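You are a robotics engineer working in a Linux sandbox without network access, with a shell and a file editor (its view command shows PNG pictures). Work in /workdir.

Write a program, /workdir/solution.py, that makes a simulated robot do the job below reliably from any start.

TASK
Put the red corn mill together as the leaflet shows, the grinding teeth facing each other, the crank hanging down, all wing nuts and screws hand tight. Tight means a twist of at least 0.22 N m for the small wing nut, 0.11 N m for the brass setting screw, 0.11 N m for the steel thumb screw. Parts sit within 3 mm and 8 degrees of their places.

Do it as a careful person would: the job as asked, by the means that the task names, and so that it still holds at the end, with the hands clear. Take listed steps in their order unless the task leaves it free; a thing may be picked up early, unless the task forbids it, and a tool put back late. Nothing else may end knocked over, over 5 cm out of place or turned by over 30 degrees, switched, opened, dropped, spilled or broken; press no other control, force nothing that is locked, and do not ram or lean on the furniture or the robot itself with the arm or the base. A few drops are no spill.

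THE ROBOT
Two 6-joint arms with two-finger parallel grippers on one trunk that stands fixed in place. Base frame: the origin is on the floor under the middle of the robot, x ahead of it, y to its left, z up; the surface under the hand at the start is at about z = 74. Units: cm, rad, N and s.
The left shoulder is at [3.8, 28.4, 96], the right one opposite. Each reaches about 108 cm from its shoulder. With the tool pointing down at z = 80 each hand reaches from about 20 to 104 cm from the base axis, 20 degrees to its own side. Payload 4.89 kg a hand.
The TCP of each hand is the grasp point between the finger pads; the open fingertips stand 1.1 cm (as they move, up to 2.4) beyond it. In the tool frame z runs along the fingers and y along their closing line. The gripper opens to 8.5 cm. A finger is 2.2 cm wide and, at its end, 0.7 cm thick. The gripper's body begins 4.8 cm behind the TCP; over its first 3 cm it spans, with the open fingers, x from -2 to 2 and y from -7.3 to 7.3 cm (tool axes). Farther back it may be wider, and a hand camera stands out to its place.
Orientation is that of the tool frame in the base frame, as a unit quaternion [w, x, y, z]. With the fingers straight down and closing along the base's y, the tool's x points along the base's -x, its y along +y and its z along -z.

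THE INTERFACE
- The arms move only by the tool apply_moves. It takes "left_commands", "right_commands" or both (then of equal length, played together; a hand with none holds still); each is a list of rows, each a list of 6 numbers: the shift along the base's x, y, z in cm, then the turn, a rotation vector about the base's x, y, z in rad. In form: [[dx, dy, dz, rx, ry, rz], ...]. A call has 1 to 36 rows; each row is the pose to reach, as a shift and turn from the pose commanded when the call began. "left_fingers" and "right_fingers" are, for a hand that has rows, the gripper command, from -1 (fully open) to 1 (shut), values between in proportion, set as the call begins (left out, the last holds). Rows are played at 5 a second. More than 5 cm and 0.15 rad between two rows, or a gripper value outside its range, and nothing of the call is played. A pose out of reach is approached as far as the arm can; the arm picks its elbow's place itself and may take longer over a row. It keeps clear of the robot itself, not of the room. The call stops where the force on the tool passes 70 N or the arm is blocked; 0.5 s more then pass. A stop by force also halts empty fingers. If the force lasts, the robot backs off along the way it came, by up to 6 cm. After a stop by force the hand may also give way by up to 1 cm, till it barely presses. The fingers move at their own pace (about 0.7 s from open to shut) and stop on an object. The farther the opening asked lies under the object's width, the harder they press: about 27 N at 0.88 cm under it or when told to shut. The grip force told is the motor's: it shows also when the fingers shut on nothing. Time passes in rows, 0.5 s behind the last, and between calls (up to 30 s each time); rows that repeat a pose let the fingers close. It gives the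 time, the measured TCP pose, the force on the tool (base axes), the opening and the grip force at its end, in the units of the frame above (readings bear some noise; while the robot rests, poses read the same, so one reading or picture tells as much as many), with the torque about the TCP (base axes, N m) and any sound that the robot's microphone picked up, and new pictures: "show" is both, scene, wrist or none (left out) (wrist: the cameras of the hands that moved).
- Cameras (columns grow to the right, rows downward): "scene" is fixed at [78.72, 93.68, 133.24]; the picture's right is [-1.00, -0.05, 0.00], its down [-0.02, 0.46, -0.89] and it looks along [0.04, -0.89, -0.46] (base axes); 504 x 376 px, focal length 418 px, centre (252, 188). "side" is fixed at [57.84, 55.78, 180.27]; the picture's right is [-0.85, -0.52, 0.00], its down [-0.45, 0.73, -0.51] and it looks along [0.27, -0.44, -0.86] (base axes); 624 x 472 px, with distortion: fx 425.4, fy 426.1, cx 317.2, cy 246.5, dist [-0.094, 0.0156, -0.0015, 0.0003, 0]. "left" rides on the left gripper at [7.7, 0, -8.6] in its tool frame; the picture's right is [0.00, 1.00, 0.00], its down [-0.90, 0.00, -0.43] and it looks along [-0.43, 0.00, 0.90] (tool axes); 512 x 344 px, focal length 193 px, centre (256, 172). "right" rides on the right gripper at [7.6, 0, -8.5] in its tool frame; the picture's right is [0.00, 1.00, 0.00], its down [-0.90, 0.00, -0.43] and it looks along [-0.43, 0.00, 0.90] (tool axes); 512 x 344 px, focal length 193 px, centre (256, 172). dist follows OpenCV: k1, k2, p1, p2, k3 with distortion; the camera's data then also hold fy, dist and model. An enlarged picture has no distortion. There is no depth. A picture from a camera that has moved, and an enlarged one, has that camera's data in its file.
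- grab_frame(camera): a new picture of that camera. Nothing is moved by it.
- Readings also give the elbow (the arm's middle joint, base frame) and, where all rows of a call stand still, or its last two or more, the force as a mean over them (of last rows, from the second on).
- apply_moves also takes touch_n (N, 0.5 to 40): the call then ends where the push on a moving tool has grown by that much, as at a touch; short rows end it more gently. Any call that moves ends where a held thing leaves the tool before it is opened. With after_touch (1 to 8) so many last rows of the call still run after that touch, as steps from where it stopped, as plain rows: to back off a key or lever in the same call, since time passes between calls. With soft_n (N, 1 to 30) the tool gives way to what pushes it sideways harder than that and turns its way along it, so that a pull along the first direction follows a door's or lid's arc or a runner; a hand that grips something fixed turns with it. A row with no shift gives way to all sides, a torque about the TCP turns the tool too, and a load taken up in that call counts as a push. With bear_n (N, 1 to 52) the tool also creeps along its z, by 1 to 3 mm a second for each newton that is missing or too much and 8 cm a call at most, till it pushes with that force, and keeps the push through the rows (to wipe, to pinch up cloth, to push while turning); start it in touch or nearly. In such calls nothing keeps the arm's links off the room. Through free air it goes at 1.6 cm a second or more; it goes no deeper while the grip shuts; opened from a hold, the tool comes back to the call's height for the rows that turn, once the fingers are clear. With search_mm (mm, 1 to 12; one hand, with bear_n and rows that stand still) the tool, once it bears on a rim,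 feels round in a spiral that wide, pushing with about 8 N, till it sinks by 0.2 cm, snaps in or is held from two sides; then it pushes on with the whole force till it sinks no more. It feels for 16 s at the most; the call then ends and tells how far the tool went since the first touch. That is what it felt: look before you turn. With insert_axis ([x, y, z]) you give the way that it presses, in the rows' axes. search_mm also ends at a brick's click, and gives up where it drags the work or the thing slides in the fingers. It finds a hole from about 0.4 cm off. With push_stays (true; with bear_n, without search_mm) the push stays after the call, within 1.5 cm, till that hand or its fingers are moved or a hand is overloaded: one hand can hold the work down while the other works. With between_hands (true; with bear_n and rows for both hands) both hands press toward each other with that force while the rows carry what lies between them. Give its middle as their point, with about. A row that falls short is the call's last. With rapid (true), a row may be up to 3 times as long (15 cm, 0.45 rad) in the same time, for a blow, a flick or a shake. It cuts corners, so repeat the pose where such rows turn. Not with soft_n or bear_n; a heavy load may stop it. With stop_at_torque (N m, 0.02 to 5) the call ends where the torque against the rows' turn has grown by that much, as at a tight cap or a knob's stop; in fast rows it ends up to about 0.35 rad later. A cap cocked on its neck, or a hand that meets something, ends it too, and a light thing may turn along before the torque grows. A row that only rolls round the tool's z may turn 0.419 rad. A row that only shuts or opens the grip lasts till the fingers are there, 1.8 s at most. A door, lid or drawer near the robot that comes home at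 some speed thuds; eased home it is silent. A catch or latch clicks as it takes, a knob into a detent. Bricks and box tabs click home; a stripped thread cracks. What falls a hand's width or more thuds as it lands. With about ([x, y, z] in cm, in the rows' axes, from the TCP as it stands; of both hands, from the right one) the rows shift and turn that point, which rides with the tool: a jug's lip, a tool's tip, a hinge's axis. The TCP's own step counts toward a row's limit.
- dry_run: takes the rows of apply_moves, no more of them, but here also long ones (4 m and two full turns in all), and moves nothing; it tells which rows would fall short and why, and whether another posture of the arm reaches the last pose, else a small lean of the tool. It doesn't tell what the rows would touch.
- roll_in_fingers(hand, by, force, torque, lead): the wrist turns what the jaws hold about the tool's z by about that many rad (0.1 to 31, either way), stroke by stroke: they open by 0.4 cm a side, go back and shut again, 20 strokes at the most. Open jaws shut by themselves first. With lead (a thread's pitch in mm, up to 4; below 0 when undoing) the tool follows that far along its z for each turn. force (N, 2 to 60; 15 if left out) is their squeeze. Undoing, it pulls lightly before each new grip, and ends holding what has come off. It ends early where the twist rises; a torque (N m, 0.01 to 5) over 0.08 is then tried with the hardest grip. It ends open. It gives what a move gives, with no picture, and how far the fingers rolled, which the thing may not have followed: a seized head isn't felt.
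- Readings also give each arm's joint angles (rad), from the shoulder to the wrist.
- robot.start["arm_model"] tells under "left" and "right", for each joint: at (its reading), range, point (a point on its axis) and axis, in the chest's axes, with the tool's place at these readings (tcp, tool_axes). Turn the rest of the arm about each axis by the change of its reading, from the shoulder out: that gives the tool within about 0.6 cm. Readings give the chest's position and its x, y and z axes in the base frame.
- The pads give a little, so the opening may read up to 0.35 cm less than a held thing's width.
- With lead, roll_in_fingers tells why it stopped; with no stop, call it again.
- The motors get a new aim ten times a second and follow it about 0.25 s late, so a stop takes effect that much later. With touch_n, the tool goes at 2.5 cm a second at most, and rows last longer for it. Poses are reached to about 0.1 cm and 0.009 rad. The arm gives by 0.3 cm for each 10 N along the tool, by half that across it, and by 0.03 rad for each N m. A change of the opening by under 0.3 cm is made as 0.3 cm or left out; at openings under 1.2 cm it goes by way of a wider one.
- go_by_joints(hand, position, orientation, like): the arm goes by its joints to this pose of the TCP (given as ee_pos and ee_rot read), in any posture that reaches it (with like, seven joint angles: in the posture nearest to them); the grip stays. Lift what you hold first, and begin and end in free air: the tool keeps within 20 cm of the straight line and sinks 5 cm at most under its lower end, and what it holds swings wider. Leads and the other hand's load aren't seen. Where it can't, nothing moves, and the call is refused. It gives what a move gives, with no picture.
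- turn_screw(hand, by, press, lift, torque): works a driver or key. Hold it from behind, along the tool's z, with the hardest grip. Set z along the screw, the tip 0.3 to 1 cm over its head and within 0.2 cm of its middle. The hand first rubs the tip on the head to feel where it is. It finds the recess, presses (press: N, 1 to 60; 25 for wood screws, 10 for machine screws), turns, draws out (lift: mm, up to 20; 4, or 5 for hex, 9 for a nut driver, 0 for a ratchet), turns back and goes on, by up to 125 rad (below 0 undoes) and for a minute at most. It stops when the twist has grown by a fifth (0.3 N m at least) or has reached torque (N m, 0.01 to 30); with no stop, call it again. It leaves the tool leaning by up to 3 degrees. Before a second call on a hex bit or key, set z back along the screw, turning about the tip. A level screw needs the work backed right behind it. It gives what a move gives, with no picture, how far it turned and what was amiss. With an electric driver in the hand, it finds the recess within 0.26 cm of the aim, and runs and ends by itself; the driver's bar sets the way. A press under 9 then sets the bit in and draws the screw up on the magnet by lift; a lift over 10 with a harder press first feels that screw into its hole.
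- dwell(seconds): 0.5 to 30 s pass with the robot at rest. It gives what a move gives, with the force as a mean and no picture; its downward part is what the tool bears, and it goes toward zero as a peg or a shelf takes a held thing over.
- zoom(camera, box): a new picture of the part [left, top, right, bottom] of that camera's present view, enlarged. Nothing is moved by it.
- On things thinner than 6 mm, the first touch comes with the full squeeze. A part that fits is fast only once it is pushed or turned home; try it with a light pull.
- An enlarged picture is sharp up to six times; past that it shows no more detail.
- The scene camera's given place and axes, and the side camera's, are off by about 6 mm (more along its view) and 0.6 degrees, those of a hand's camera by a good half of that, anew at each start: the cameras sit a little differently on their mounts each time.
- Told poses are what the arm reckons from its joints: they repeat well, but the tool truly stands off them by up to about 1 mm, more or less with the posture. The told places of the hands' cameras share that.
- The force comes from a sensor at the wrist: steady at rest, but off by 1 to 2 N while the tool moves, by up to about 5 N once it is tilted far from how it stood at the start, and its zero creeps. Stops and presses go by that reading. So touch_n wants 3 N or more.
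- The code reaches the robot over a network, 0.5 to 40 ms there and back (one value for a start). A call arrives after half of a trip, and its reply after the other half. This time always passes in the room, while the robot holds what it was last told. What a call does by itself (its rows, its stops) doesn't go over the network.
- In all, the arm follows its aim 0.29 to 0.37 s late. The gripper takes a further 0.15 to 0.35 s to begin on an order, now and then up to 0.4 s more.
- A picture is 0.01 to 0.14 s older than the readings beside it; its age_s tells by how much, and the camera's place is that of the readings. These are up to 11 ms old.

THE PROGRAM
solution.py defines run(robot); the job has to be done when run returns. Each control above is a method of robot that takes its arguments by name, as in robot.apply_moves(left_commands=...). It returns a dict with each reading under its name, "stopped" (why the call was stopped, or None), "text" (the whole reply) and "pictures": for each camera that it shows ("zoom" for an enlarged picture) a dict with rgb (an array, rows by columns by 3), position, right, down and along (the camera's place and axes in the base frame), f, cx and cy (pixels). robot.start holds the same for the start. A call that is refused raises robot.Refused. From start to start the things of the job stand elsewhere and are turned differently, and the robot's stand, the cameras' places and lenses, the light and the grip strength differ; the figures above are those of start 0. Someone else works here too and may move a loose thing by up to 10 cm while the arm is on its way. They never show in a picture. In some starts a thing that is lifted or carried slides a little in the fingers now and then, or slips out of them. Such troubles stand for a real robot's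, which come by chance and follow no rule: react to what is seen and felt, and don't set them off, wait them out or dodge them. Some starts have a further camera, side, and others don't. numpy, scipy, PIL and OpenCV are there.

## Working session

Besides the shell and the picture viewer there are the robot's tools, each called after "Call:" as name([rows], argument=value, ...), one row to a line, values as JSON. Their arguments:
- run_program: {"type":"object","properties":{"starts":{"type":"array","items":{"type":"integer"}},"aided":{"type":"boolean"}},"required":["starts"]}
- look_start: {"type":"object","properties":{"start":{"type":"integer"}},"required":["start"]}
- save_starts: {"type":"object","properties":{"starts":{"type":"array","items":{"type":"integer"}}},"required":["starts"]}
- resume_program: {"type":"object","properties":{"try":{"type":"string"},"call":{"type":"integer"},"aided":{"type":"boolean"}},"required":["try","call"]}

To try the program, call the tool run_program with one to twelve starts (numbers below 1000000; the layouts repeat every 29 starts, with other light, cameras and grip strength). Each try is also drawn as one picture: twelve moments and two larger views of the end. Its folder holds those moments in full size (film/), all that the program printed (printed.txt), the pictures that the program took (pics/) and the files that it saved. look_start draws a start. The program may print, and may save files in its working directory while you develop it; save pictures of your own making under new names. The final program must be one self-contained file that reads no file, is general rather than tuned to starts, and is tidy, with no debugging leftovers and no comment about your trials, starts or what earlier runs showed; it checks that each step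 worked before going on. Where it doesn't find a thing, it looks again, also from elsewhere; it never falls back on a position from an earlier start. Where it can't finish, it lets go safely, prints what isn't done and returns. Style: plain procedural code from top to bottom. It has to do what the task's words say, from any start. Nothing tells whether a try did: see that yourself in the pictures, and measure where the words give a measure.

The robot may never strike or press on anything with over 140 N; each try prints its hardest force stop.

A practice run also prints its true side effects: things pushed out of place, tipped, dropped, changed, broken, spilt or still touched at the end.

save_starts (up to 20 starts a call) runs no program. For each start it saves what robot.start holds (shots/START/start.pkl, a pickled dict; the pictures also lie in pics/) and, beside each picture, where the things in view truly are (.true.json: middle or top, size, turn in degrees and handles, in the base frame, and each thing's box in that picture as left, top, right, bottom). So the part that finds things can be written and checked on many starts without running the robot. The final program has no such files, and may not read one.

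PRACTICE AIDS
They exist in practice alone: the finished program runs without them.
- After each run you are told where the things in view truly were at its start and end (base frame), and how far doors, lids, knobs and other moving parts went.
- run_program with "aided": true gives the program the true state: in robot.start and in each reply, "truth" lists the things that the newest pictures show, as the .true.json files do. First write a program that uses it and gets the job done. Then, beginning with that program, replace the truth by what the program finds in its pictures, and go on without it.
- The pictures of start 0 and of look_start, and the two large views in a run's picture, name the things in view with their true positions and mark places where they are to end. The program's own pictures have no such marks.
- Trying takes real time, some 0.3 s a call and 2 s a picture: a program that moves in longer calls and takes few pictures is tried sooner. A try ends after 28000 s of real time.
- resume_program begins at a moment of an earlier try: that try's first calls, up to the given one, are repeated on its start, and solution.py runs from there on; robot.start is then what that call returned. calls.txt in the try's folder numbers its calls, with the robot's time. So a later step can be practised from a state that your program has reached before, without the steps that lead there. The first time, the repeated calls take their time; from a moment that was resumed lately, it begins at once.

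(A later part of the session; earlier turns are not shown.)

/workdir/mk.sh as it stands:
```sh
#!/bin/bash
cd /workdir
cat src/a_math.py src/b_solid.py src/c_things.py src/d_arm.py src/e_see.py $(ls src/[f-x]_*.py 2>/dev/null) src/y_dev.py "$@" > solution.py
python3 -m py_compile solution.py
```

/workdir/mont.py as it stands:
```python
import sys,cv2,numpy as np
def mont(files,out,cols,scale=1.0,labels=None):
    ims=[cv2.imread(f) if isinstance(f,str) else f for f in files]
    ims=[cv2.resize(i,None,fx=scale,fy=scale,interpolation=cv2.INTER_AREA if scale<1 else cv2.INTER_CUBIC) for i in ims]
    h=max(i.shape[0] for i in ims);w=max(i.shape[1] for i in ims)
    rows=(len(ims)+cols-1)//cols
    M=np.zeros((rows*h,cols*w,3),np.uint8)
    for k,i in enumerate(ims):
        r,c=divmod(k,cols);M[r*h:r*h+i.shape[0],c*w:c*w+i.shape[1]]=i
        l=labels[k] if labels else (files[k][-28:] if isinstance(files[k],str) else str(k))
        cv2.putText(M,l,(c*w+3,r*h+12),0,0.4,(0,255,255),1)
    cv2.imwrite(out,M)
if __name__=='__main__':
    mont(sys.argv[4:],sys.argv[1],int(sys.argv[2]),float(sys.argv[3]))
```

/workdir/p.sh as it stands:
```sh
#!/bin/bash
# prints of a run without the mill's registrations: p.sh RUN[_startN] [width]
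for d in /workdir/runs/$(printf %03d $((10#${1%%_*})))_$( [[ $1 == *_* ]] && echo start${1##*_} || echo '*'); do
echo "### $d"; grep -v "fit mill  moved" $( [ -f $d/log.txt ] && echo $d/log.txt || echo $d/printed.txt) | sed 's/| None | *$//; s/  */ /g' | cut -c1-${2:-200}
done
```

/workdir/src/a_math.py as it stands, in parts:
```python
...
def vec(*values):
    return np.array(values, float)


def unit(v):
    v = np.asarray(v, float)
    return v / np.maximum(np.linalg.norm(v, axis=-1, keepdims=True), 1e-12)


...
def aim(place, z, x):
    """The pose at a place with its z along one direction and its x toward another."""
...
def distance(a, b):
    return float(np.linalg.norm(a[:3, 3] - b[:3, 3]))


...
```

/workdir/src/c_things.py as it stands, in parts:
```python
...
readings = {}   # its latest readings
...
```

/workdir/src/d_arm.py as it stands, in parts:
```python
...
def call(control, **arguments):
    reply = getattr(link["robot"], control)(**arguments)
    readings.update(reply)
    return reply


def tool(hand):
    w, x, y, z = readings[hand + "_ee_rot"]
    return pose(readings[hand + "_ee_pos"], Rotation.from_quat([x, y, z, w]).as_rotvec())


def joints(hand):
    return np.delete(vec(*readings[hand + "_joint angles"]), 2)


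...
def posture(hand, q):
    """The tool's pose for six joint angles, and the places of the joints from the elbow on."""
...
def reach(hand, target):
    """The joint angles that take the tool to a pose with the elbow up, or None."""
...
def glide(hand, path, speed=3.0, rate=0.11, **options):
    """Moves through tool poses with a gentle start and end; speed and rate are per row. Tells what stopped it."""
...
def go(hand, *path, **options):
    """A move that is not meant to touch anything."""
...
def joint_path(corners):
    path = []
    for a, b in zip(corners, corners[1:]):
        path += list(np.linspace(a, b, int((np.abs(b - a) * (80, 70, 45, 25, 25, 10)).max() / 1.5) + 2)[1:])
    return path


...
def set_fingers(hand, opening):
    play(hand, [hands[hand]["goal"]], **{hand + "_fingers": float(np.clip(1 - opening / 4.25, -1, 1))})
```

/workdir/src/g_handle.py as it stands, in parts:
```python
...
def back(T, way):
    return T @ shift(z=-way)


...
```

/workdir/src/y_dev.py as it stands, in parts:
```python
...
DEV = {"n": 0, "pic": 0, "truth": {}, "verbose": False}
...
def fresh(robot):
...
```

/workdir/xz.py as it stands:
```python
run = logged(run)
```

Call:
run_program(starts=[1,2,3,6,7,8], aided=true)

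```text
start 1: the program ran to its end; ended at 1459 s after 621 calls; force stops 0; side effects: none; picture: runs/023_start1/film.png
truly, at the start (base frame, cm): notched grinding ring middle [80.5, 34.9, 79.0], turned 90.0 degrees; feed auger middle [70.2, 27.4, 77.8], turned 0.0 degrees; hubbed grinding disc middle [80.5, 28.6, 79.1], turned 90.0 degrees; brass thrust thimble middle [77.8, -3.9, 75.8], turned -126.0 degrees; bridge yoke middle [82.6, 22.9, 76.1], turned 87.0 degrees; brass shaft collar middle [70.5, -7.9, 75.4], turned -93.0 degrees; mill crank middle [70.9, -27.2, 75.4], turned -102.0 degrees; arched plate guard middle [70.5, 5.0, 77.6], turned -90.0 degrees; funnel hopper middle [70.0, -47.8, 79.4], turned -68.0 degrees; wooden hopper cover middle [98.0, -36.1, 76.0], turned -58.0 degrees; small wing nut middle [87.6, 36.5, 75.9], turned -76.0 degrees; small wing nut middle [90.2, 31.2, 75.9], turned -95.0 degrees; brass setting screw middle [91.5, 24.2, 77.2], turned -90.0 degrees; steel thumb screw middle [70.5, -14.5, 77.2], turned -90.0 degrees
truly, at the end (base frame, cm): notched grinding ring middle [85.5, -0.1, 90.4], turned 0.0 degrees; feed auger middle [85.5, -6.6, 90.4], turned 179.0 degrees; hubbed grinding disc middle [85.5, 1.4, 90.4], turned 179.0 degrees; brass thrust thimble middle [85.5, 3.3, 90.4], turned 0.0 degrees; bridge yoke middle [85.5, 5.0, 90.4], turned -156.0 degrees; brass shaft collar middle [85.5, -13.8, 90.4], turned 1.0 degrees; mill crank middle [85.6, -18.6, 84.7], turned -92.0 degrees; arched plate guard middle [85.5, -0.5, 95.1], turned -90.0 degrees; funnel hopper middle [85.4, -6.0, 99.3], turned 29.0 degrees; wooden hopper cover middle [85.4, -6.0, 105.9], turned -41.0 degrees; small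 wing nut middle [91.1, 6.2, 90.5], turned 180.0 degrees; small wing nut middle [79.9, 6.2, 90.5], turned 180.0 degrees; brass setting screw middle [85.5, 6.1, 90.4], turned 180.0 degrees; steel thumb screw middle [85.3, -15.6, 93.1], turned 138.0 degrees
!! rough 1 0.0808 [ 0.   -0.89 -0.46]
!! rough -1 0.0152 [ 0.45  0.77 -0.46]
ALL DONE

start 2: the program ran to its end; ended at 1502 s after 640 calls; force stops 0; side effects: none; picture: runs/023_start2/film.png
truly, at the start (base frame, cm): notched grinding ring middle [80.5, 34.9, 79.0], turned 90.0 degrees; feed auger middle [70.2, 27.4, 77.8], turned 0.0 degrees; hubbed grinding disc middle [80.5, 28.6, 79.1], turned 90.0 degrees; brass thrust thimble middle [76.9, -7.1, 75.8], turned -107.0 degrees; bridge yoke middle [80.7, 23.9, 76.1], turned 91.0 degrees; brass shaft collar middle [72.4, -0.8, 75.4], turned -110.0 degrees; mill crank middle [74.9, -25.2, 75.4], turned -92.0 degrees; arched plate guard middle [70.5, 5.0, 77.6], turned -90.0 degrees; funnel hopper middle [70.3, -44.4, 79.4], turned -107.0 degrees; wooden hopper cover middle [103.9, -32.5, 76.0], turned -106.0 degrees; small wing nut middle [87.6, 34.0, 75.9], turned -71.0 degrees; small wing nut middle [91.5, 30.2, 75.9], turned -90.0 degrees; brass setting screw middle [91.5, 24.2, 77.2], turned -90.0 degrees; steel thumb screw middle [70.5, -14.5, 77.2], turned -90.0 degrees
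truly, at the end (base frame, cm): notched grinding ring middle [85.5, -0.1, 90.4], turned 85.0 degrees; feed auger middle [85.5, -6.5, 90.4], turned 176.0 degrees; hubbed grinding disc middle [85.5, 1.5, 90.4], turned 177.0 degrees; brass thrust thimble middle [85.5, 3.3, 90.4], turned 0.0 degrees; bridge yoke middle [85.5, 5.0, 90.4], turned -130.0 degrees; brass shaft collar middle [85.5, -13.8, 90.4], turned 179.0 degrees; mill crank middle [85.4, -18.5, 84.7], turned -92.0 degrees; arched plate guard middle [85.5, -0.5, 95.1], turned -90.0 degrees; funnel hopper middle [85.5, -6.1, 99.3], turned -16.0 degrees; wooden hopper cover middle [85.5, -6.1, 105.9], turned -117.0 degrees; small wing nut middle [91.1, 6.2, 90.5], turned 180.0 degrees; small wing nut middle [79.9, 6.2, 90.5], turned 180.0 degrees; brass setting screw middle [85.5, 6.1, 90.4], turned 180.0 degrees; steel thumb screw middle [85.4, -15.5, 93.1], turned 138.0 degrees
!! rough 1 0.0706 [-0.   -0.89 -0.46]
!! rough -1 0.0108 [ 0.44  0.77 -0.46]
!! SETBACK hopper the hopper is not where it was width 2.4 at [ 67.31 -39.38  90.86] call 573
!! [([70.3, -44.4, 79.4], -107.0), ([103.9, -32.5, 76.0], -106.0)]
ALL DONE

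start 3: the program ran to its end; ended at 1154 s after 477 calls; force stops 0; side effects: none; picture: runs/023_start3/film.png
truly, at the start (base frame, cm): notched grinding ring middle [80.5, 34.9, 79.0], turned 90.0 degrees; feed auger middle [70.2, 27.4, 77.8], turned 0.0 degrees; hubbed grinding disc middle [80.5, 28.6, 79.1], turned 90.0 degrees; brass thrust thimble middle [75.7, -12.5, 75.8], turned -86.0 degrees; bridge yoke middle [83.5, 18.5, 76.1], turned 103.0 degrees; brass shaft collar middle [77.6, -7.3, 75.4], turned -108.0 degrees; mill crank middle [72.7, -31.1, 75.4], turned -80.0 degrees; arched plate guard middle [70.5, 5.0, 77.6], turned -90.0 degrees; funnel hopper middle [74.4, -47.4, 79.4], turned -66.0 degrees; wooden hopper cover middle [92.4, -28.4, 76.0], turned -99.0 degrees; small wing nut middle [90.5, 36.7, 75.9], turned -95.0 degrees; small wing nut middle [87.9, 31.3, 75.9], turned -84.0 degrees; brass setting screw middle [91.5, 24.2, 77.2], turned -90.0 degrees; steel thumb screw middle [70.5, -14.5, 77.2], turned -90.0 degrees
truly, at the end (base frame, cm): notched grinding ring middle [85.5, -0.1, 90.4], turned 9.0 degrees; feed auger middle [85.5, -6.6, 90.4], turned 173.0 degrees; hubbed grinding disc middle [85.5, 1.4, 90.4], turned 174.0 degrees; brass thrust thimble middle [85.5, 3.3, 90.4], turned -180.0 degrees; bridge yoke middle [85.5, 5.0, 90.4], turned -140.0 degrees; brass shaft collar middle [85.5, -13.8, 90.4], turned -179.0 degrees; mill crank middle [85.6, -18.5, 84.7], turned -89.0 degrees; arched plate guard middle [70.5, 5.0, 77.6], turned -90.0 degrees; funnel hopper middle [74.4, -47.4, 79.4], turned -66.0 degrees; wooden hopper cover middle [92.4, -28.4, 76.0], turned -99.0 degrees; small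 wing nut middle [79.9, 6.2, 90.5], turned 180.0 degrees; small wing nut middle [91.1, 6.2, 90.5], turned 180.0 degrees; brass setting screw middle [85.5, 6.1, 90.4], turned 0.0 degrees; steel thumb screw middle [70.5, -14.5, 77.2], turned -89.0 degrees
!! rough 1 0.0809 [ 0.   -0.89 -0.46]
!! rough -1 0.0089 [ 0.45  0.77 -0.46]
!! SETBACK thumb screw the right hand did not get there (stopped in row 6 (right hand): the held thing left the tool; the commanded pose is now the me
!! [([85.5, 6.1, 90.4], 0.0), ([70.5, -14.5, 77.2], -89.0)]

start 6: the program ran to its end; ended at 283 s after 137 calls; force stops 0; side effects: none; picture: runs/023_start6/film.png
truly, at the start (base frame, cm): notched grinding ring middle [80.5, 34.9, 79.0], turned 90.0 degrees; feed auger middle [70.2, 27.4, 77.8], turned 0.0 degrees; hubbed grinding disc middle [80.5, 28.6, 79.1], turned 90.0 degrees; brass thrust thimble middle [82.7, 2.1, 75.8], turned -117.0 degrees; bridge yoke middle [81.7, 22.9, 76.1], turned 111.0 degrees; brass shaft collar middle [70.6, -0.3, 75.4], turned -92.0 degrees; mill crank middle [74.3, -28.3, 75.4], turned -87.0 degrees; arched plate guard middle [70.5, 5.0, 77.6], turned -90.0 degrees; funnel hopper middle [71.3, -46.8, 79.4], turned -90.0 degrees; wooden hopper cover middle [101.2, -36.8, 76.0], turned -68.0 degrees; small wing nut middle [87.6, 31.7, 75.9], turned -91.0 degrees; small wing nut middle [91.5, 30.2, 75.9], turned -90.0 degrees; brass setting screw middle [91.5, 24.2, 77.2], turned -90.0 degrees; steel thumb screw middle [70.5, -14.5, 77.2], turned -90.0 degrees
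truly, at the end (base frame, cm): notched grinding ring middle [85.5, -0.1, 90.4], turned 8.0 degrees; feed auger middle [85.5, -6.6, 90.4], turned 72.0 degrees; hubbed grinding disc middle [85.6, 1.4, 90.4], turned 72.0 degrees; brass thrust thimble middle [82.7, 2.1, 75.8], turned -117.0 degrees; bridge yoke middle [81.7, 22.9, 76.1], turned 111.0 degrees; brass shaft collar middle [70.6, -0.3, 75.4], turned -92.0 degrees; mill crank middle [74.3, -28.3, 75.4], turned -87.0 degrees; arched plate guard middle [70.5, 5.0, 77.6], turned -90.0 degrees; funnel hopper middle [71.3, -46.8, 79.4], turned -90.0 degrees; wooden hopper cover middle [101.2, -36.8, 76.0], turned -68.0 degrees; small wing nut middle [87.6, 31.7, 75.9], turned -91.0 degrees; small wing nut middle [91.5, 30.2, 75.9], turned -90.0 degrees; brass setting screw middle [91.5, 24.2, 77.2], turned -90.0 degrees; steel thumb screw middle [70.5, -14.5, 77.2], turned -90.0 degrees; corn mill leaflet middle [116.8, 25.4, 87.3], turned -94.0 degrees
!! rough 1 0.07 [ 0.   -0.89 -0.45]
!! rough -1 0.0095 [ 0.44  0.77 -0.46]
!! SETBACK thimble the left hand finds no place to look from width 3.46 at [85.63  6.21 95.73] call 135
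!! [([82.7, 2.1, 75.8], -117.0)]

start 7: the program ran to its end; ended at 1452 s after 617 calls; force stops 0; side effects: none; picture: runs/023_start7/film.png
truly, at the start (base frame, cm): notched grinding ring middle [80.5, 34.9, 79.0], turned 90.0 degrees; feed auger middle [70.2, 27.4, 77.8], turned 0.0 degrees; hubbed grinding disc middle [80.5, 28.6, 79.1], turned 90.0 degrees; brass thrust thimble middle [77.0, -3.2, 75.8], turned -93.0 degrees; bridge yoke middle [80.9, 24.4, 76.1], turned 89.0 degrees; brass shaft collar middle [74.6, -12.4, 75.4], turned -107.0 degrees; mill crank middle [72.4, -27.0, 75.4], turned -100.0 degrees; arched plate guard middle [70.5, 5.0, 77.6], turned -90.0 degrees; funnel hopper middle [73.9, -48.5, 79.4], turned -65.0 degrees; wooden hopper cover middle [91.2, -28.8, 76.0], turned -96.0 degrees; small wing nut middle [89.6, 36.0, 75.9], turned -97.0 degrees; small wing nut middle [87.5, 30.7, 75.9], turned -74.0 degrees; brass setting screw middle [91.5, 24.2, 77.2], turned -90.0 degrees; steel thumb screw middle [70.5, -14.5, 77.2], turned -90.0 degrees
truly, at the end (base frame, cm): notched grinding ring middle [85.5, -0.1, 90.4], turned 0.0 degrees; feed auger middle [85.5, -6.6, 90.4], turned 19.0 degrees; hubbed grinding disc middle [85.5, 1.4, 90.4], turned 17.0 degrees; brass thrust thimble middle [85.5, 3.3, 90.4], turned 0.0 degrees; bridge yoke middle [85.5, 5.0, 90.4], turned -149.0 degrees; brass shaft collar middle [85.5, -13.8, 90.4], turned 0.0 degrees; mill crank middle [85.3, -18.6, 84.7], turned -93.0 degrees; arched plate guard middle [85.5, -0.5, 95.1], turned -90.0 degrees; funnel hopper middle [85.5, -6.0, 99.3], turned 25.0 degrees; wooden hopper cover middle [85.4, -6.0, 105.9],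 turned -109.0 degrees; small wing nut middle [79.9, 6.2, 90.5], turned 0.0 degrees; small wing nut middle [91.1, 6.2, 90.5], turned 180.0 degrees; brass setting screw middle [85.5, 6.1, 90.4], turned 180.0 degrees; steel thumb screw middle [85.5, -15.6, 93.1], turned -40.0 degrees
!! rough 1 0.0773 [-0.   -0.89 -0.46]
!! rough -1 0.011 [ 0.45  0.77 -0.45]
ALL DONE

start 8: the program ran to its end; ended at 287 s after 137 calls; force stops 0; side effects: none; picture: runs/023_start8/film.png
truly, at the start (base frame, cm): notched grinding ring middle [80.5, 34.9, 79.0], turned 90.0 degrees; feed auger middle [70.2, 27.4, 77.8], turned 0.0 degrees; hubbed grinding disc middle [80.5, 28.6, 79.1], turned 90.0 degrees; brass thrust thimble middle [81.8, 1.6, 75.8], turned -112.0 degrees; bridge yoke middle [84.0, 20.2, 76.1], turned 91.0 degrees; brass shaft collar middle [74.6, -0.7, 75.4], turned -102.0 degrees; mill crank middle [71.1, -25.8, 75.4], turned -107.0 degrees; arched plate guard middle [70.5, 5.0, 77.6], turned -90.0 degrees; funnel hopper middle [72.4, -47.5, 79.4], turned -108.0 degrees; wooden hopper cover middle [97.8, -31.4, 76.0], turned -57.0 degrees; small wing nut middle [90.0, 37.0, 75.9], turned -98.0 degrees; small wing nut middle [87.5, 26.1, 75.9], turned -94.0 degrees; brass setting screw middle [91.5, 24.2, 77.2], turned -90.0 degrees; steel thumb screw middle [70.5, -14.5, 77.2], turned -90.0 degrees
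truly, at the end (base frame, cm): notched grinding ring middle [85.5, -0.1, 90.4], turned 90.0 degrees; feed auger middle [85.5, -6.6, 90.4], turned 166.0 degrees; hubbed grinding disc middle [85.6, 1.4, 90.4], turned 166.0 degrees; brass thrust thimble middle [81.8, 1.6, 75.8], turned -112.0 degrees; bridge yoke middle [84.0, 20.2, 76.1], turned 91.0 degrees; brass shaft collar middle [74.6, -0.7, 75.4], turned -102.0 degrees; mill crank middle [71.1, -25.8, 75.4], turned -107.0 degrees; arched plate guard middle [70.5, 5.0, 77.6], turned -90.0 degrees; funnel hopper middle [72.4, -47.5, 79.4], turned -108.0 degrees; wooden hopper cover middle [97.8, -31.4, 76.0], turned -57.0 degrees; small wing nut middle [90.0, 37.0, 75.9], turned -98.0 degrees; small wing nut middle [87.5, 26.1, 75.9], turned -94.0 degrees; brass setting screw middle [91.5, 24.2, 77.2], turned -90.0 degrees; steel thumb screw middle [70.5, -14.5, 77.2], turned -90.0 degrees; corn mill leaflet middle [114.0, 29.9, 87.3], turned -95.0 degrees
!! rough 1 0.0751 [-0.   -0.89 -0.46]
!! rough -1 0.0155 [ 0.45  0.77 -0.46]
!! SETBACK thimble the left hand finds no place to look from width 3.44 at [85.59  6.28 95.55] call 135
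!! [([81.8, 1.6, 75.8], -112.0)]
```

```bash
cd /workdir; ./p.sh 23_3 330 | tail -9; ./p.sh 23_2 200 | grep -A12 "saved guard"; grep -h "^  #.* t=" runs/023*/log.txt | cut -c1-250 | head -20; tail -8 runs/023_start3/calls.txt | cut -c1-250
```

```text
 #459 fit crank off seat [ 0.04 -3.25 0.04] [0.002 0.006 0.003] moved [-0.03 0.01 -0.01] 0.002 found [0.78 0.85 0.42] [93]
 #466 fit crank off seat [ 0.04 -0.01 -0.02] [ 0.04 -0.008 0.018] moved [ 0.07 -0.07 -0. ] 0.041 found [0.8 0.86 0.45] [95]
== saved crank at call 466 t=1129.3 cpu=216
 #470 fit thumb screw at [ 70.56 -14.53 75.26] moved [-0.02 -0. 0.07] 0.001 found [0.82 0.47] [96]
 #472 fit thumb screw at [ 70.58 -14.5 75.25] moved [ 0.01 0.03 -0.01] 0.002 found [0.78 0.76 0.48] [97]
 #475 t=1152 r p [ 70.52 -14.45 83.93] F [0.2, 0.4, 0.2] T [-0.06, 0.05, -0.01] w 0.0 31.4 | stopped in row 6 (right hand): the held thing left the tool; the commanded pose is now the measured one
!! SETBACK thumb screw the right hand did not get there (stopped in row 6 (right hand): the held thing left the tool; the commanded pose is now the measured one) width 0.0 at [ 70.52 -14.45 83.93] call 475
== saved trouble475 at call 475 t=1152.0 cpu=217
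!! [([85.5, 6.1, 90.4], 0.0), ([70.5, -14.5, 77.2], -89.0)]
== saved guard at call 566 t=1357.2 cpu=236
 #570 fit hopper at [ 70.23 -44.56 74.07] moved [-0.12 0.24 0.04] 0.015 found [0.74 0.36] [112]
 #573 fit hopper at [ 70.41 -44.52 74.12] moved [0.18 0.04 0.05] 0.015 found [0.61 0.33 0.3 ] [113]
!! SETBACK hopper the hopper is not where it was width 2.4 at [ 67.31 -39.38 90.86] call 573
== saved trouble573 at call 573 t=1379.1 cpu=238
!! [([70.3, -44.4, 79.4], -107.0), ([103.9, -32.5, 76.0], -106.0)]
 #589 spot hopper (array([ 70.4, -44.8, 74. ]), array([-0.02, -0. , 0.04])) 0.31
 #593 fit hopper at [ 70.21 -44.6 74.08] moved [-0.17 0.24 0.03] 0.017 found [0.73 0.36] [114]
 #596 fit hopper at [ 70.42 -44.62 74.13] moved [ 0.21 -0.02 0.05] 0.038 found [0.56 0.53 0.31] [115]
 #603 fit hopper off seat [-0.17 -0.2 3.2 ] [-0.006 0.042 2.095] moved [-0.11 -0.17 -0.04] 0.031 found [0.74 0.8 0.36] [117]
 #606 fit hopper off seat [ 0.04 -0.01 2.33] [-0.002 -0.001 2.096] moved [-0.01 0. 0.01] 0.001 found [0.76 0.78 0.35] [119]
 #613 fit hopper off seat [ 0.05 -0.02 0.14] [-0.011 -0.004 2.104] moved [0.07 0.01 0.06] 0.012 found [0.73 0.79 0.34] [121]
== saved hopper at call 613 t=1439.7 cpu=249
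  #475 t=1152 r p [ 70.52 -14.45  83.93] F [0.2, 0.4, 0.2] T [-0.06, 0.05, -0.01] w 0.0 31.4 | stopped in row 6 (right hand): the held thing left the tool; the commanded pose is now the measured one
470 1139.9 s zoom
471 1145.5 s apply_moves
472 1145.5 s zoom
473 1149.0 s apply_moves
474 1150.5 s apply_moves
475 1152.0 s apply_moves
476 1154.5 s dwell
477 1154.5 s grab_frame
```

```bash
cd /workdir; python3 mont.py v/a.png 3 0.8 runs/023_start2/fit112.png runs/023_start2/fit113.png runs/023_start2/fit115.png runs/023_start2/fit116.png runs/023_start2/fit117.png runs/023_start3/fit097.png
```

```text
(no output)
```

View /workdir/v/a.png

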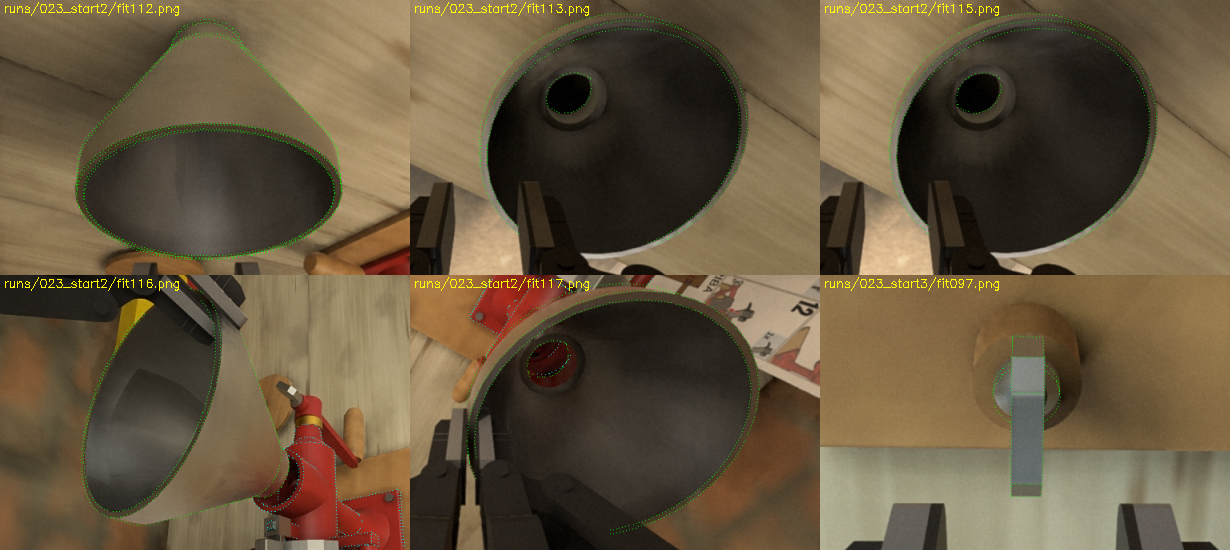

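```bash
cd /workdir; python3 mont.py v/a.png 2 1.3 runs/023_start2/fit113.png runs/023_start7/fit113.png runs/023_start7/fit112.png runs/023_start7/fit116.png; cat shapefit.py | head -70; ls runs/023_start7/pics | tail -30 | tr '\n' ' '; ./p.sh 23_7 200 | grep -A8 "saved guard"
```

```text
import json,glob,sys,pickle
for f in ('a_math','b_old'): exec(open(f'/workdir/src/{f}.py').read())
from mont import mont
np.set_printoptions(precision=3,suppress=True,linewidth=200)
def load(r,n):
    f=glob.glob(f'/workdir/runs/{r:03d}_*/pics/{n:03d}_*.png')[0]
    c=json.load(open(f[:-4]+'.json')); c['rgb']=cv2.imread(f)[:,:,::-1].copy()
    p=prepared(c); T=np.eye(4); T[:3]=np.c_[c['right'],c['down'],c['along'],c['position']]
    T[:3,:3]=Rotation.from_matrix(T[:3,:3]).as_matrix()
    p['told']=T; p['rgb']=c['rgb']; p['name']=f'{r}/{n}'; return p
def P6(x): return pose(x[:3],x[3:6])
def draw(p,form,seen,blockers=(),sc=1,im=None,col=(0,255,0)):
    if im is None: im=cv2.resize(p['rgb'][:,:,::-1],None,fx=sc,fy=sc,interpolation=cv2.INTER_CUBIC)
    pts=outline(p,form,seen,blockers,gap=4/sc)[0]
    for u in (pixels(p,apply(seen,pts))+0.5)*sc: 
        if 0<=u[0]<im.shape[1] and 0<=u[1]<im.shape[0]: im[int(u[1]),int(u[0])]=col
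    return im
def shapefit(make,par,free,T,pics,cams,tsig=(.3,.3,.3,.02,.02,.02),csig=0.,psig=0.04,reaches=(14,10,7,5,4,3,2.5,2,2),blockers=(),out='v/a.png',cols=3,sc=1.3,ssig=0.15):
    """pics: list of (pic,hand); cams: dict hand->6 vector"""
    stations=[]; sid=[]
    for p,h in pics:
        k=[i for i,s in enumerate(stations) if distance(s,p['told'])<0.1]
        if not k: stations.append(p['told']); k=[len(stations)-1]
        sid.append(k[0])
    hands=sorted(cams); nf=len(free)
    x0=np.r_[[par[k] for k in free],np.zeros(6),np.concatenate([cams[h] for h in hands]),np.zeros(6*len(stations))]
    sig=np.r_[np.full(nf,ssig),tsig,np.tile(np.r_[[.4*csig+1e-6]*3,[.01*csig+1e-7]*3],len(hands)),np.tile([psig]*3+[psig/60]*3,len(stations))]+1e-9
    x=x0.copy()
    def seen(x,i):
        p,h=pics[i]; a=nf+6+6*hands.index(h); b=nf+6+6*len(hands)+6*sid[i]
        return inv(p['told']@P6(x[b:b+6])@P6(x[a:a+6]))@T@P6(x[nf:nf+6])
    def form(x): return make({**par,**dict(zip(free,x[:nf]))})
    for reach in reaches:
        F=form(x); dE=[]
        for j in range(nf):
            y=x.copy(); y[j]+=1e-3; dE.append((form(y)['edges'][:,:2]-F['edges'][:,:2])/1e-3)
        H=np.diag(1/sig**2); g=(x0-x)/sig**2; stat=[]
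        for i,(p,h) in enumerate(pics):
            s=seen(x,i); cam=s@inv(T@P6(x[nf:nf+6]))
            pts,d,rim,k,sh=outline(p,F,s,[(f,cam@Tb) for f,Tb in blockers])
            if len(pts)<5: continue
            at,n=edge_frames(p,s,pts,d); off,stg=edge_offsets(p,at,n,reach)
            J=np.zeros((len(pts),len(x)))
            for j in range(len(x)):
                if j<nf: q=apply(s,pts+1e-4*(dE[j][k,0]*(1-sh[:,None])+dE[j][k,1]*sh[:,None]))
                else:
                    y=x.copy(); y[j]+=1e-4; q=apply(seen(y,i),pts)
                J[:,j]=((pixels(p,q)-at)*n).sum(1)/1e-4
            w=stg**2/(stg**2+16)/(1+(off/(reach/2.5))**2)**2/4
            H+=J.T@(J*w[:,None]); g+=J.T@(w*off); stat.append(round(float(np.mean((np.abs(off)<1.2)&(stg>2))),2))
        x=x+np.linalg.solve(H,g)
    sd=np.sqrt(np.diag(np.linalg.inv(H)))
    print('inl',stat); print(', '.join(f'{k}={v:.3f}'+('?' if s>0.03 else '') for k,v,s in zip(free,x,sd)))
    Tn=T@P6(x[nf:nf+6]); print('pose',Tn[:3,3],turn_of(Tn))
    cn={h:x[nf+6+6*i:nf+12+6*i] for i,h in enumerate(hands)}
    if csig: print(cn); print(x[nf+6+6*len(hands):].reshape(-1,6))
    F=form(x)
    mont([draw(p,F,seen(x,i),[(f,seen(x,i)@inv(Tn)@Tb) for f,Tb in blockers],sc=sc) for i,(p,h) in enumerate(pics)],out,cols,1,[p['name'] for p,h in pics])
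    return {**par,**dict(zip(free,x[:nf]))},Tn,cn
626_zoom.json 626_zoom.png 633_zoom.json 633_zoom.png 634_zoom.json 634_zoom.png 636_zoom.json 636_zoom.png 637_zoom.json 637_zoom.png 643_zoom.json 643_zoom.png 644_zoom.json 644_zoom.png 649_zoom.json 649_zoom.png 651_zoom.json 651_zoom.png 658_zoom.json 658_zoom.png 659_zoom.json 659_zoom.png 661_zoom.json 661_zoom.png 662_zoom.json 662_zoom.png 668_zoom.json 668_zoom.png 669_zoom.json 669_zoom.png == saved guard at call 566 t=1333.8 cpu=242
 #570 fit hopper at [ 73.91 -48.43 74.1 ] moved [-0.12 -0.15 0.05] 0.040 found [0.72 0.39] [112]
 #573 fit hopper at [ 74.04 -48.38 74.12] moved [0.13 0.05 0.03] 0.035 found [0.66 0.83 0.35] [113]
 #580 fit hopper off seat [-0.35 -0.03 3.11] [-0.005 0.035 2.104] moved [-0.2 -0.11 -0.14] 0.027 found [0.75 0.82 0.37] [115]
 #583 fit hopper off seat [0.08 0.08 2.3 ] [ 0.003 -0.006 2.09 ] moved [-0.03 -0.02 -0.01] 0.005 found [0.75 0.83 0.33] [117]
 #590 fit hopper off seat [-0.05 0.01 0.08] [-0.005 -0.001 2.117] moved [0.02 0.03 0.08] 0.021 found [0.83 0.85 0.41] [119]
== saved hopper at call 590 t=1385.5 cpu=250
 #595 fit cover at [ 91.26 -28.7 73.97] moved [-0. -0.04 0.01] 0.004 found [0.89 0.43] [120]
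 #597 fit cover at [ 91.27 -28.71 73.97] moved [ 0.01 -0.01 0.01] 0.002 found [0.88 0.85 0.39] [121]
```

View /workdir/v/a.png

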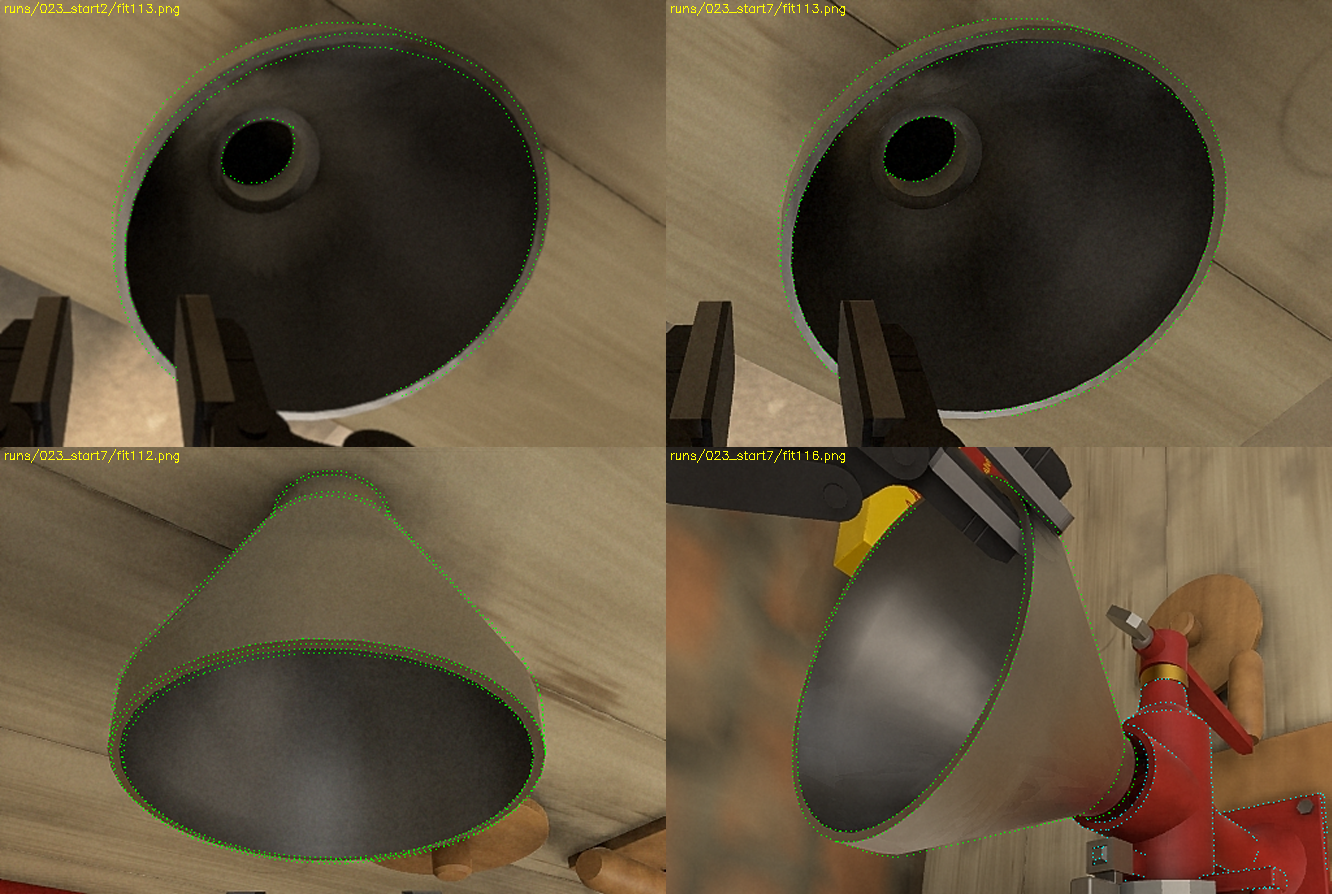

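```bash
cd /workdir; cat > x2.py <<'E'

def run(robot):
    fresh(robot)
    DEV["verbose"] = False
    P = vec(68, 0, 104)
    for tilt, cross in ((0.0, 1), (0.7, 1), (0.7, 0)):
        zl, zr = unit((0, -1, -tilt)), unit((0, 1, -tilt))
        L = aim(P - zl * 2.4, zl, Z); R = aim(P - zr * 2.4, zr, -X if cross else Z)
        set_fingers("left", 3.4 if cross else 1.0); set_fingers("right", 3.4 if cross else 4.0)
        for h, T in (("left", L), ("right", R)):
            q = reach(h, back(T, 6)); print(h, q)
            go(h, *[posture(h, x)[0] for x in joint_path([joints(h), q])])
        go("left", L)
        for d in (3, 1.5, 0.7, 0.2, -0.3, -0.8):
            s = glide("right", [back(R, d)], speed=0.5, touch_n=8)
            print("!!" if d < 0 else "", tilt, cross, d, s, round(distance(tool("right"), back(R, d)), 2), round(distance(tool("left"), L), 2), readings["right_force"], readings["text"][-200:].replace("\n", " ") if distance(tool("right"), back(R, d)) > 0.2 else "")
        call("grab_frame", camera="scene"); call("grab_frame", camera="right")
        go("right", back(R, 8)); go("left", back(L, 8))
E
./mk.sh x2.py xz.py
```

```text
(no output)
```

Call:
run_program(starts=[0], aided=true)

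```text
start 0: the program ran to its end; ended at 74 s after 47 calls; force stops 0; side effects: none; picture: runs/024_start0/film.png
truly, at the start (base frame, cm): notched grinding ring middle [80.5, 34.9, 79.0], turned 90.0 degrees; feed auger middle [70.2, 27.4, 77.8], turned 0.0 degrees; hubbed grinding disc middle [80.5, 28.6, 79.1], turned 90.0 degrees; brass thrust thimble middle [78.0, -6.7, 75.8], turned -76.0 degrees; bridge yoke middle [84.0, 20.2, 76.1], turned 91.0 degrees; brass shaft collar middle [74.9, -12.8, 75.4], turned -56.0 degrees; mill crank middle [73.2, -27.7, 75.4], turned -76.0 degrees; arched plate guard middle [70.5, 5.0, 77.6], turned -90.0 degrees; funnel hopper middle [69.1, -45.0, 79.4], turned -95.0 degrees; wooden hopper cover middle [101.1, -34.1, 76.0], turned -60.0 degrees; small wing nut middle [87.0, 27.2, 75.9], turned -93.0 degrees; small wing nut middle [90.9, 31.3, 75.9], turned -108.0 degrees; brass setting screw middle [91.5, 24.2, 77.2], turned -90.0 degrees; steel thumb screw middle [70.5, -14.5, 77.2], turned -90.0 degrees
truly, at the end (base frame, cm): notched grinding ring middle [80.5, 34.9, 79.0], turned 90.0 degrees; feed auger middle [70.2, 27.4, 77.8], turned 0.0 degrees; hubbed grinding disc middle [80.5, 28.6, 79.1], turned 90.0 degrees; brass thrust thimble middle [78.0, -6.7, 75.8], turned -76.0 degrees; bridge yoke middle [84.0, 20.2, 76.1], turned 91.0 degrees; brass shaft collar middle [74.9, -12.8, 75.4], turned -56.0 degrees; mill crank middle [73.2, -27.7, 75.4], turned -76.0 degrees; arched plate guard middle [70.5, 5.0, 77.6], turned -90.0 degrees; funnel hopper middle [69.1, -45.0, 79.4], turned -95.0 degrees; wooden hopper cover middle [101.1, -34.1, 76.0], turned -60.0 degrees;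 small wing nut middle [87.0, 27.2, 75.9], turned -93.0 degrees; small wing nut middle [90.9, 31.3, 75.9], turned -108.0 degrees; brass setting screw middle [91.5, 24.2, 77.2], turned -90.0 degrees; steel thumb screw middle [70.5, -14.5, 77.2], turned -90.0 degrees
!! 0.0 1 -0.3 None 0.04 0.02 [0.8, 0.6, -0.4] 
!! 0.0 1 -0.8 None 0.11 0.03 [0.8, 0.5, -0.4] 
!! 0.7 1 -0.3 None 0.01 0.03 [0.9, -0.6, -0.5] 
!! 0.7 1 -0.8 None 0.05 0.04 [1.0, -0.1, -0.1] 
!! 0.7 0 -0.3 None 0.04 0.09 [0.3, 0.0, -0.1] 
!! 0.7 0 -0.8 None 0.07 0.09 [0.5, -0.3, -0.4]
```

```bash
cd /workdir; grep -h "fit thumb screw off" runs/02[23]*/log.txt | cut -c1-170; python3 mont.py v/a.png 3 0.85 runs/022_start4/fit096.png runs/022_start4/fit097.png runs/022_start4/fit099.png runs/022_start4/fit072.png runs/022_start4/fit073.png runs/022_start4/fit065.png
```

```text
  #481 fit thumb screw off seat [-0.1  -0.07  3.02] [ 0.041  0.053 -0.776] moved [-0.13  0.23 -0.04] 0.032 found [0.45 0.5  0.39] [97]
  #484 fit thumb screw off seat [ 0.04 -0.18  2.07] [ 0.025  0.044 -0.794] moved [ 0.05 -0.05  0.05] 0.026 found [0.65 0.59 0.39] [99]
  #541 fit thumb screw off seat [-0.02 -0.09 -0.01] [ 0.026 -0.06   2.442] moved [-0.06 -0.05  0.05] 0.012 found [0.8  0.81 0.43] [101]
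  #479 fit thumb screw off seat [-0.08 -0.24  3.03] [ 0.033  0.022 -0.798] moved [0.12 0.13 0.05] 0.019 found [0.7  0.76 0.44] [97]
  #482 fit thumb screw off seat [-0.1  -0.04  2.06] [ 0.036  0.03  -0.8  ] moved [-0.02  0.03 -0.  ] 0.008 found [0.76 0.75 0.45] [99]
  #541 fit thumb screw off seat [-0.09 -0.18  0.03] [ 0.017 -0.067  2.494] moved [-0.01 -0.13  0.07] 0.020 found [0.79 0.85 0.49] [101]
  #485 fit thumb screw off seat [-0.3  -0.28  2.91] [ 0.047 -0.023 -0.768] moved [ 0.01 -0.02  0.01] 0.015 found [0.57 0.72 0.39] [99]
  #488 fit thumb screw off seat [-0.16 -0.04  2.04] [ 0.031 -0.015 -0.801] moved [-0.03 -0.03 -0.01] 0.037 found [0.76 0.6  0.41] [101]
  #547 fit thumb screw off seat [-0.11 -0.06  0.  ] [-0.033 -0.079  2.41 ] moved [-0.03 -0.05  0.07] 0.015 found [0.81 0.85 0.46] [103]
  #482 fit thumb screw off seat [-0.02 -0.14  3.01] [ 0.002  0.016 -0.801] moved [ 0.12 -0.04  0.07] 0.016 found [0.71 0.69 0.44] [99]
  #485 fit thumb screw off seat [-0.05 -0.01  2.05] [-0.002  0.034 -0.799] moved [-0.09  0.   -0.01] 0.018 found [0.79 0.66 0.44] [101]
  #543 fit thumb screw off seat [-0.07 -0.04 -0.  ] [ 0.011 -0.054  2.411] moved [-0.08 -0.07  0.07] 0.032 found [0.8  0.82 0.46] [103]
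  #481 fit thumb screw off seat [ 0.13 -0.26  3.09] [ 0.024 -0.007 -0.806] moved [ 0.1  -0.05  0.05] 0.031 found [0.77 0.53 0.4 ] [99]
  #484 fit thumb screw off seat [ 0.07 -0.06  2.13] [ 0.037  0.003 -0.811] moved [-0.05  0.05  0.03] 0.017 found [0.77 0.58 0.42] [101]
  #543 fit thumb screw off seat [-0.01 -0.12 -0.01] [ 0.022 -0.059  2.435] moved [-0.07 -0.09  0.04] 0.014 found [0.8  0.77 0.46] [103]
```

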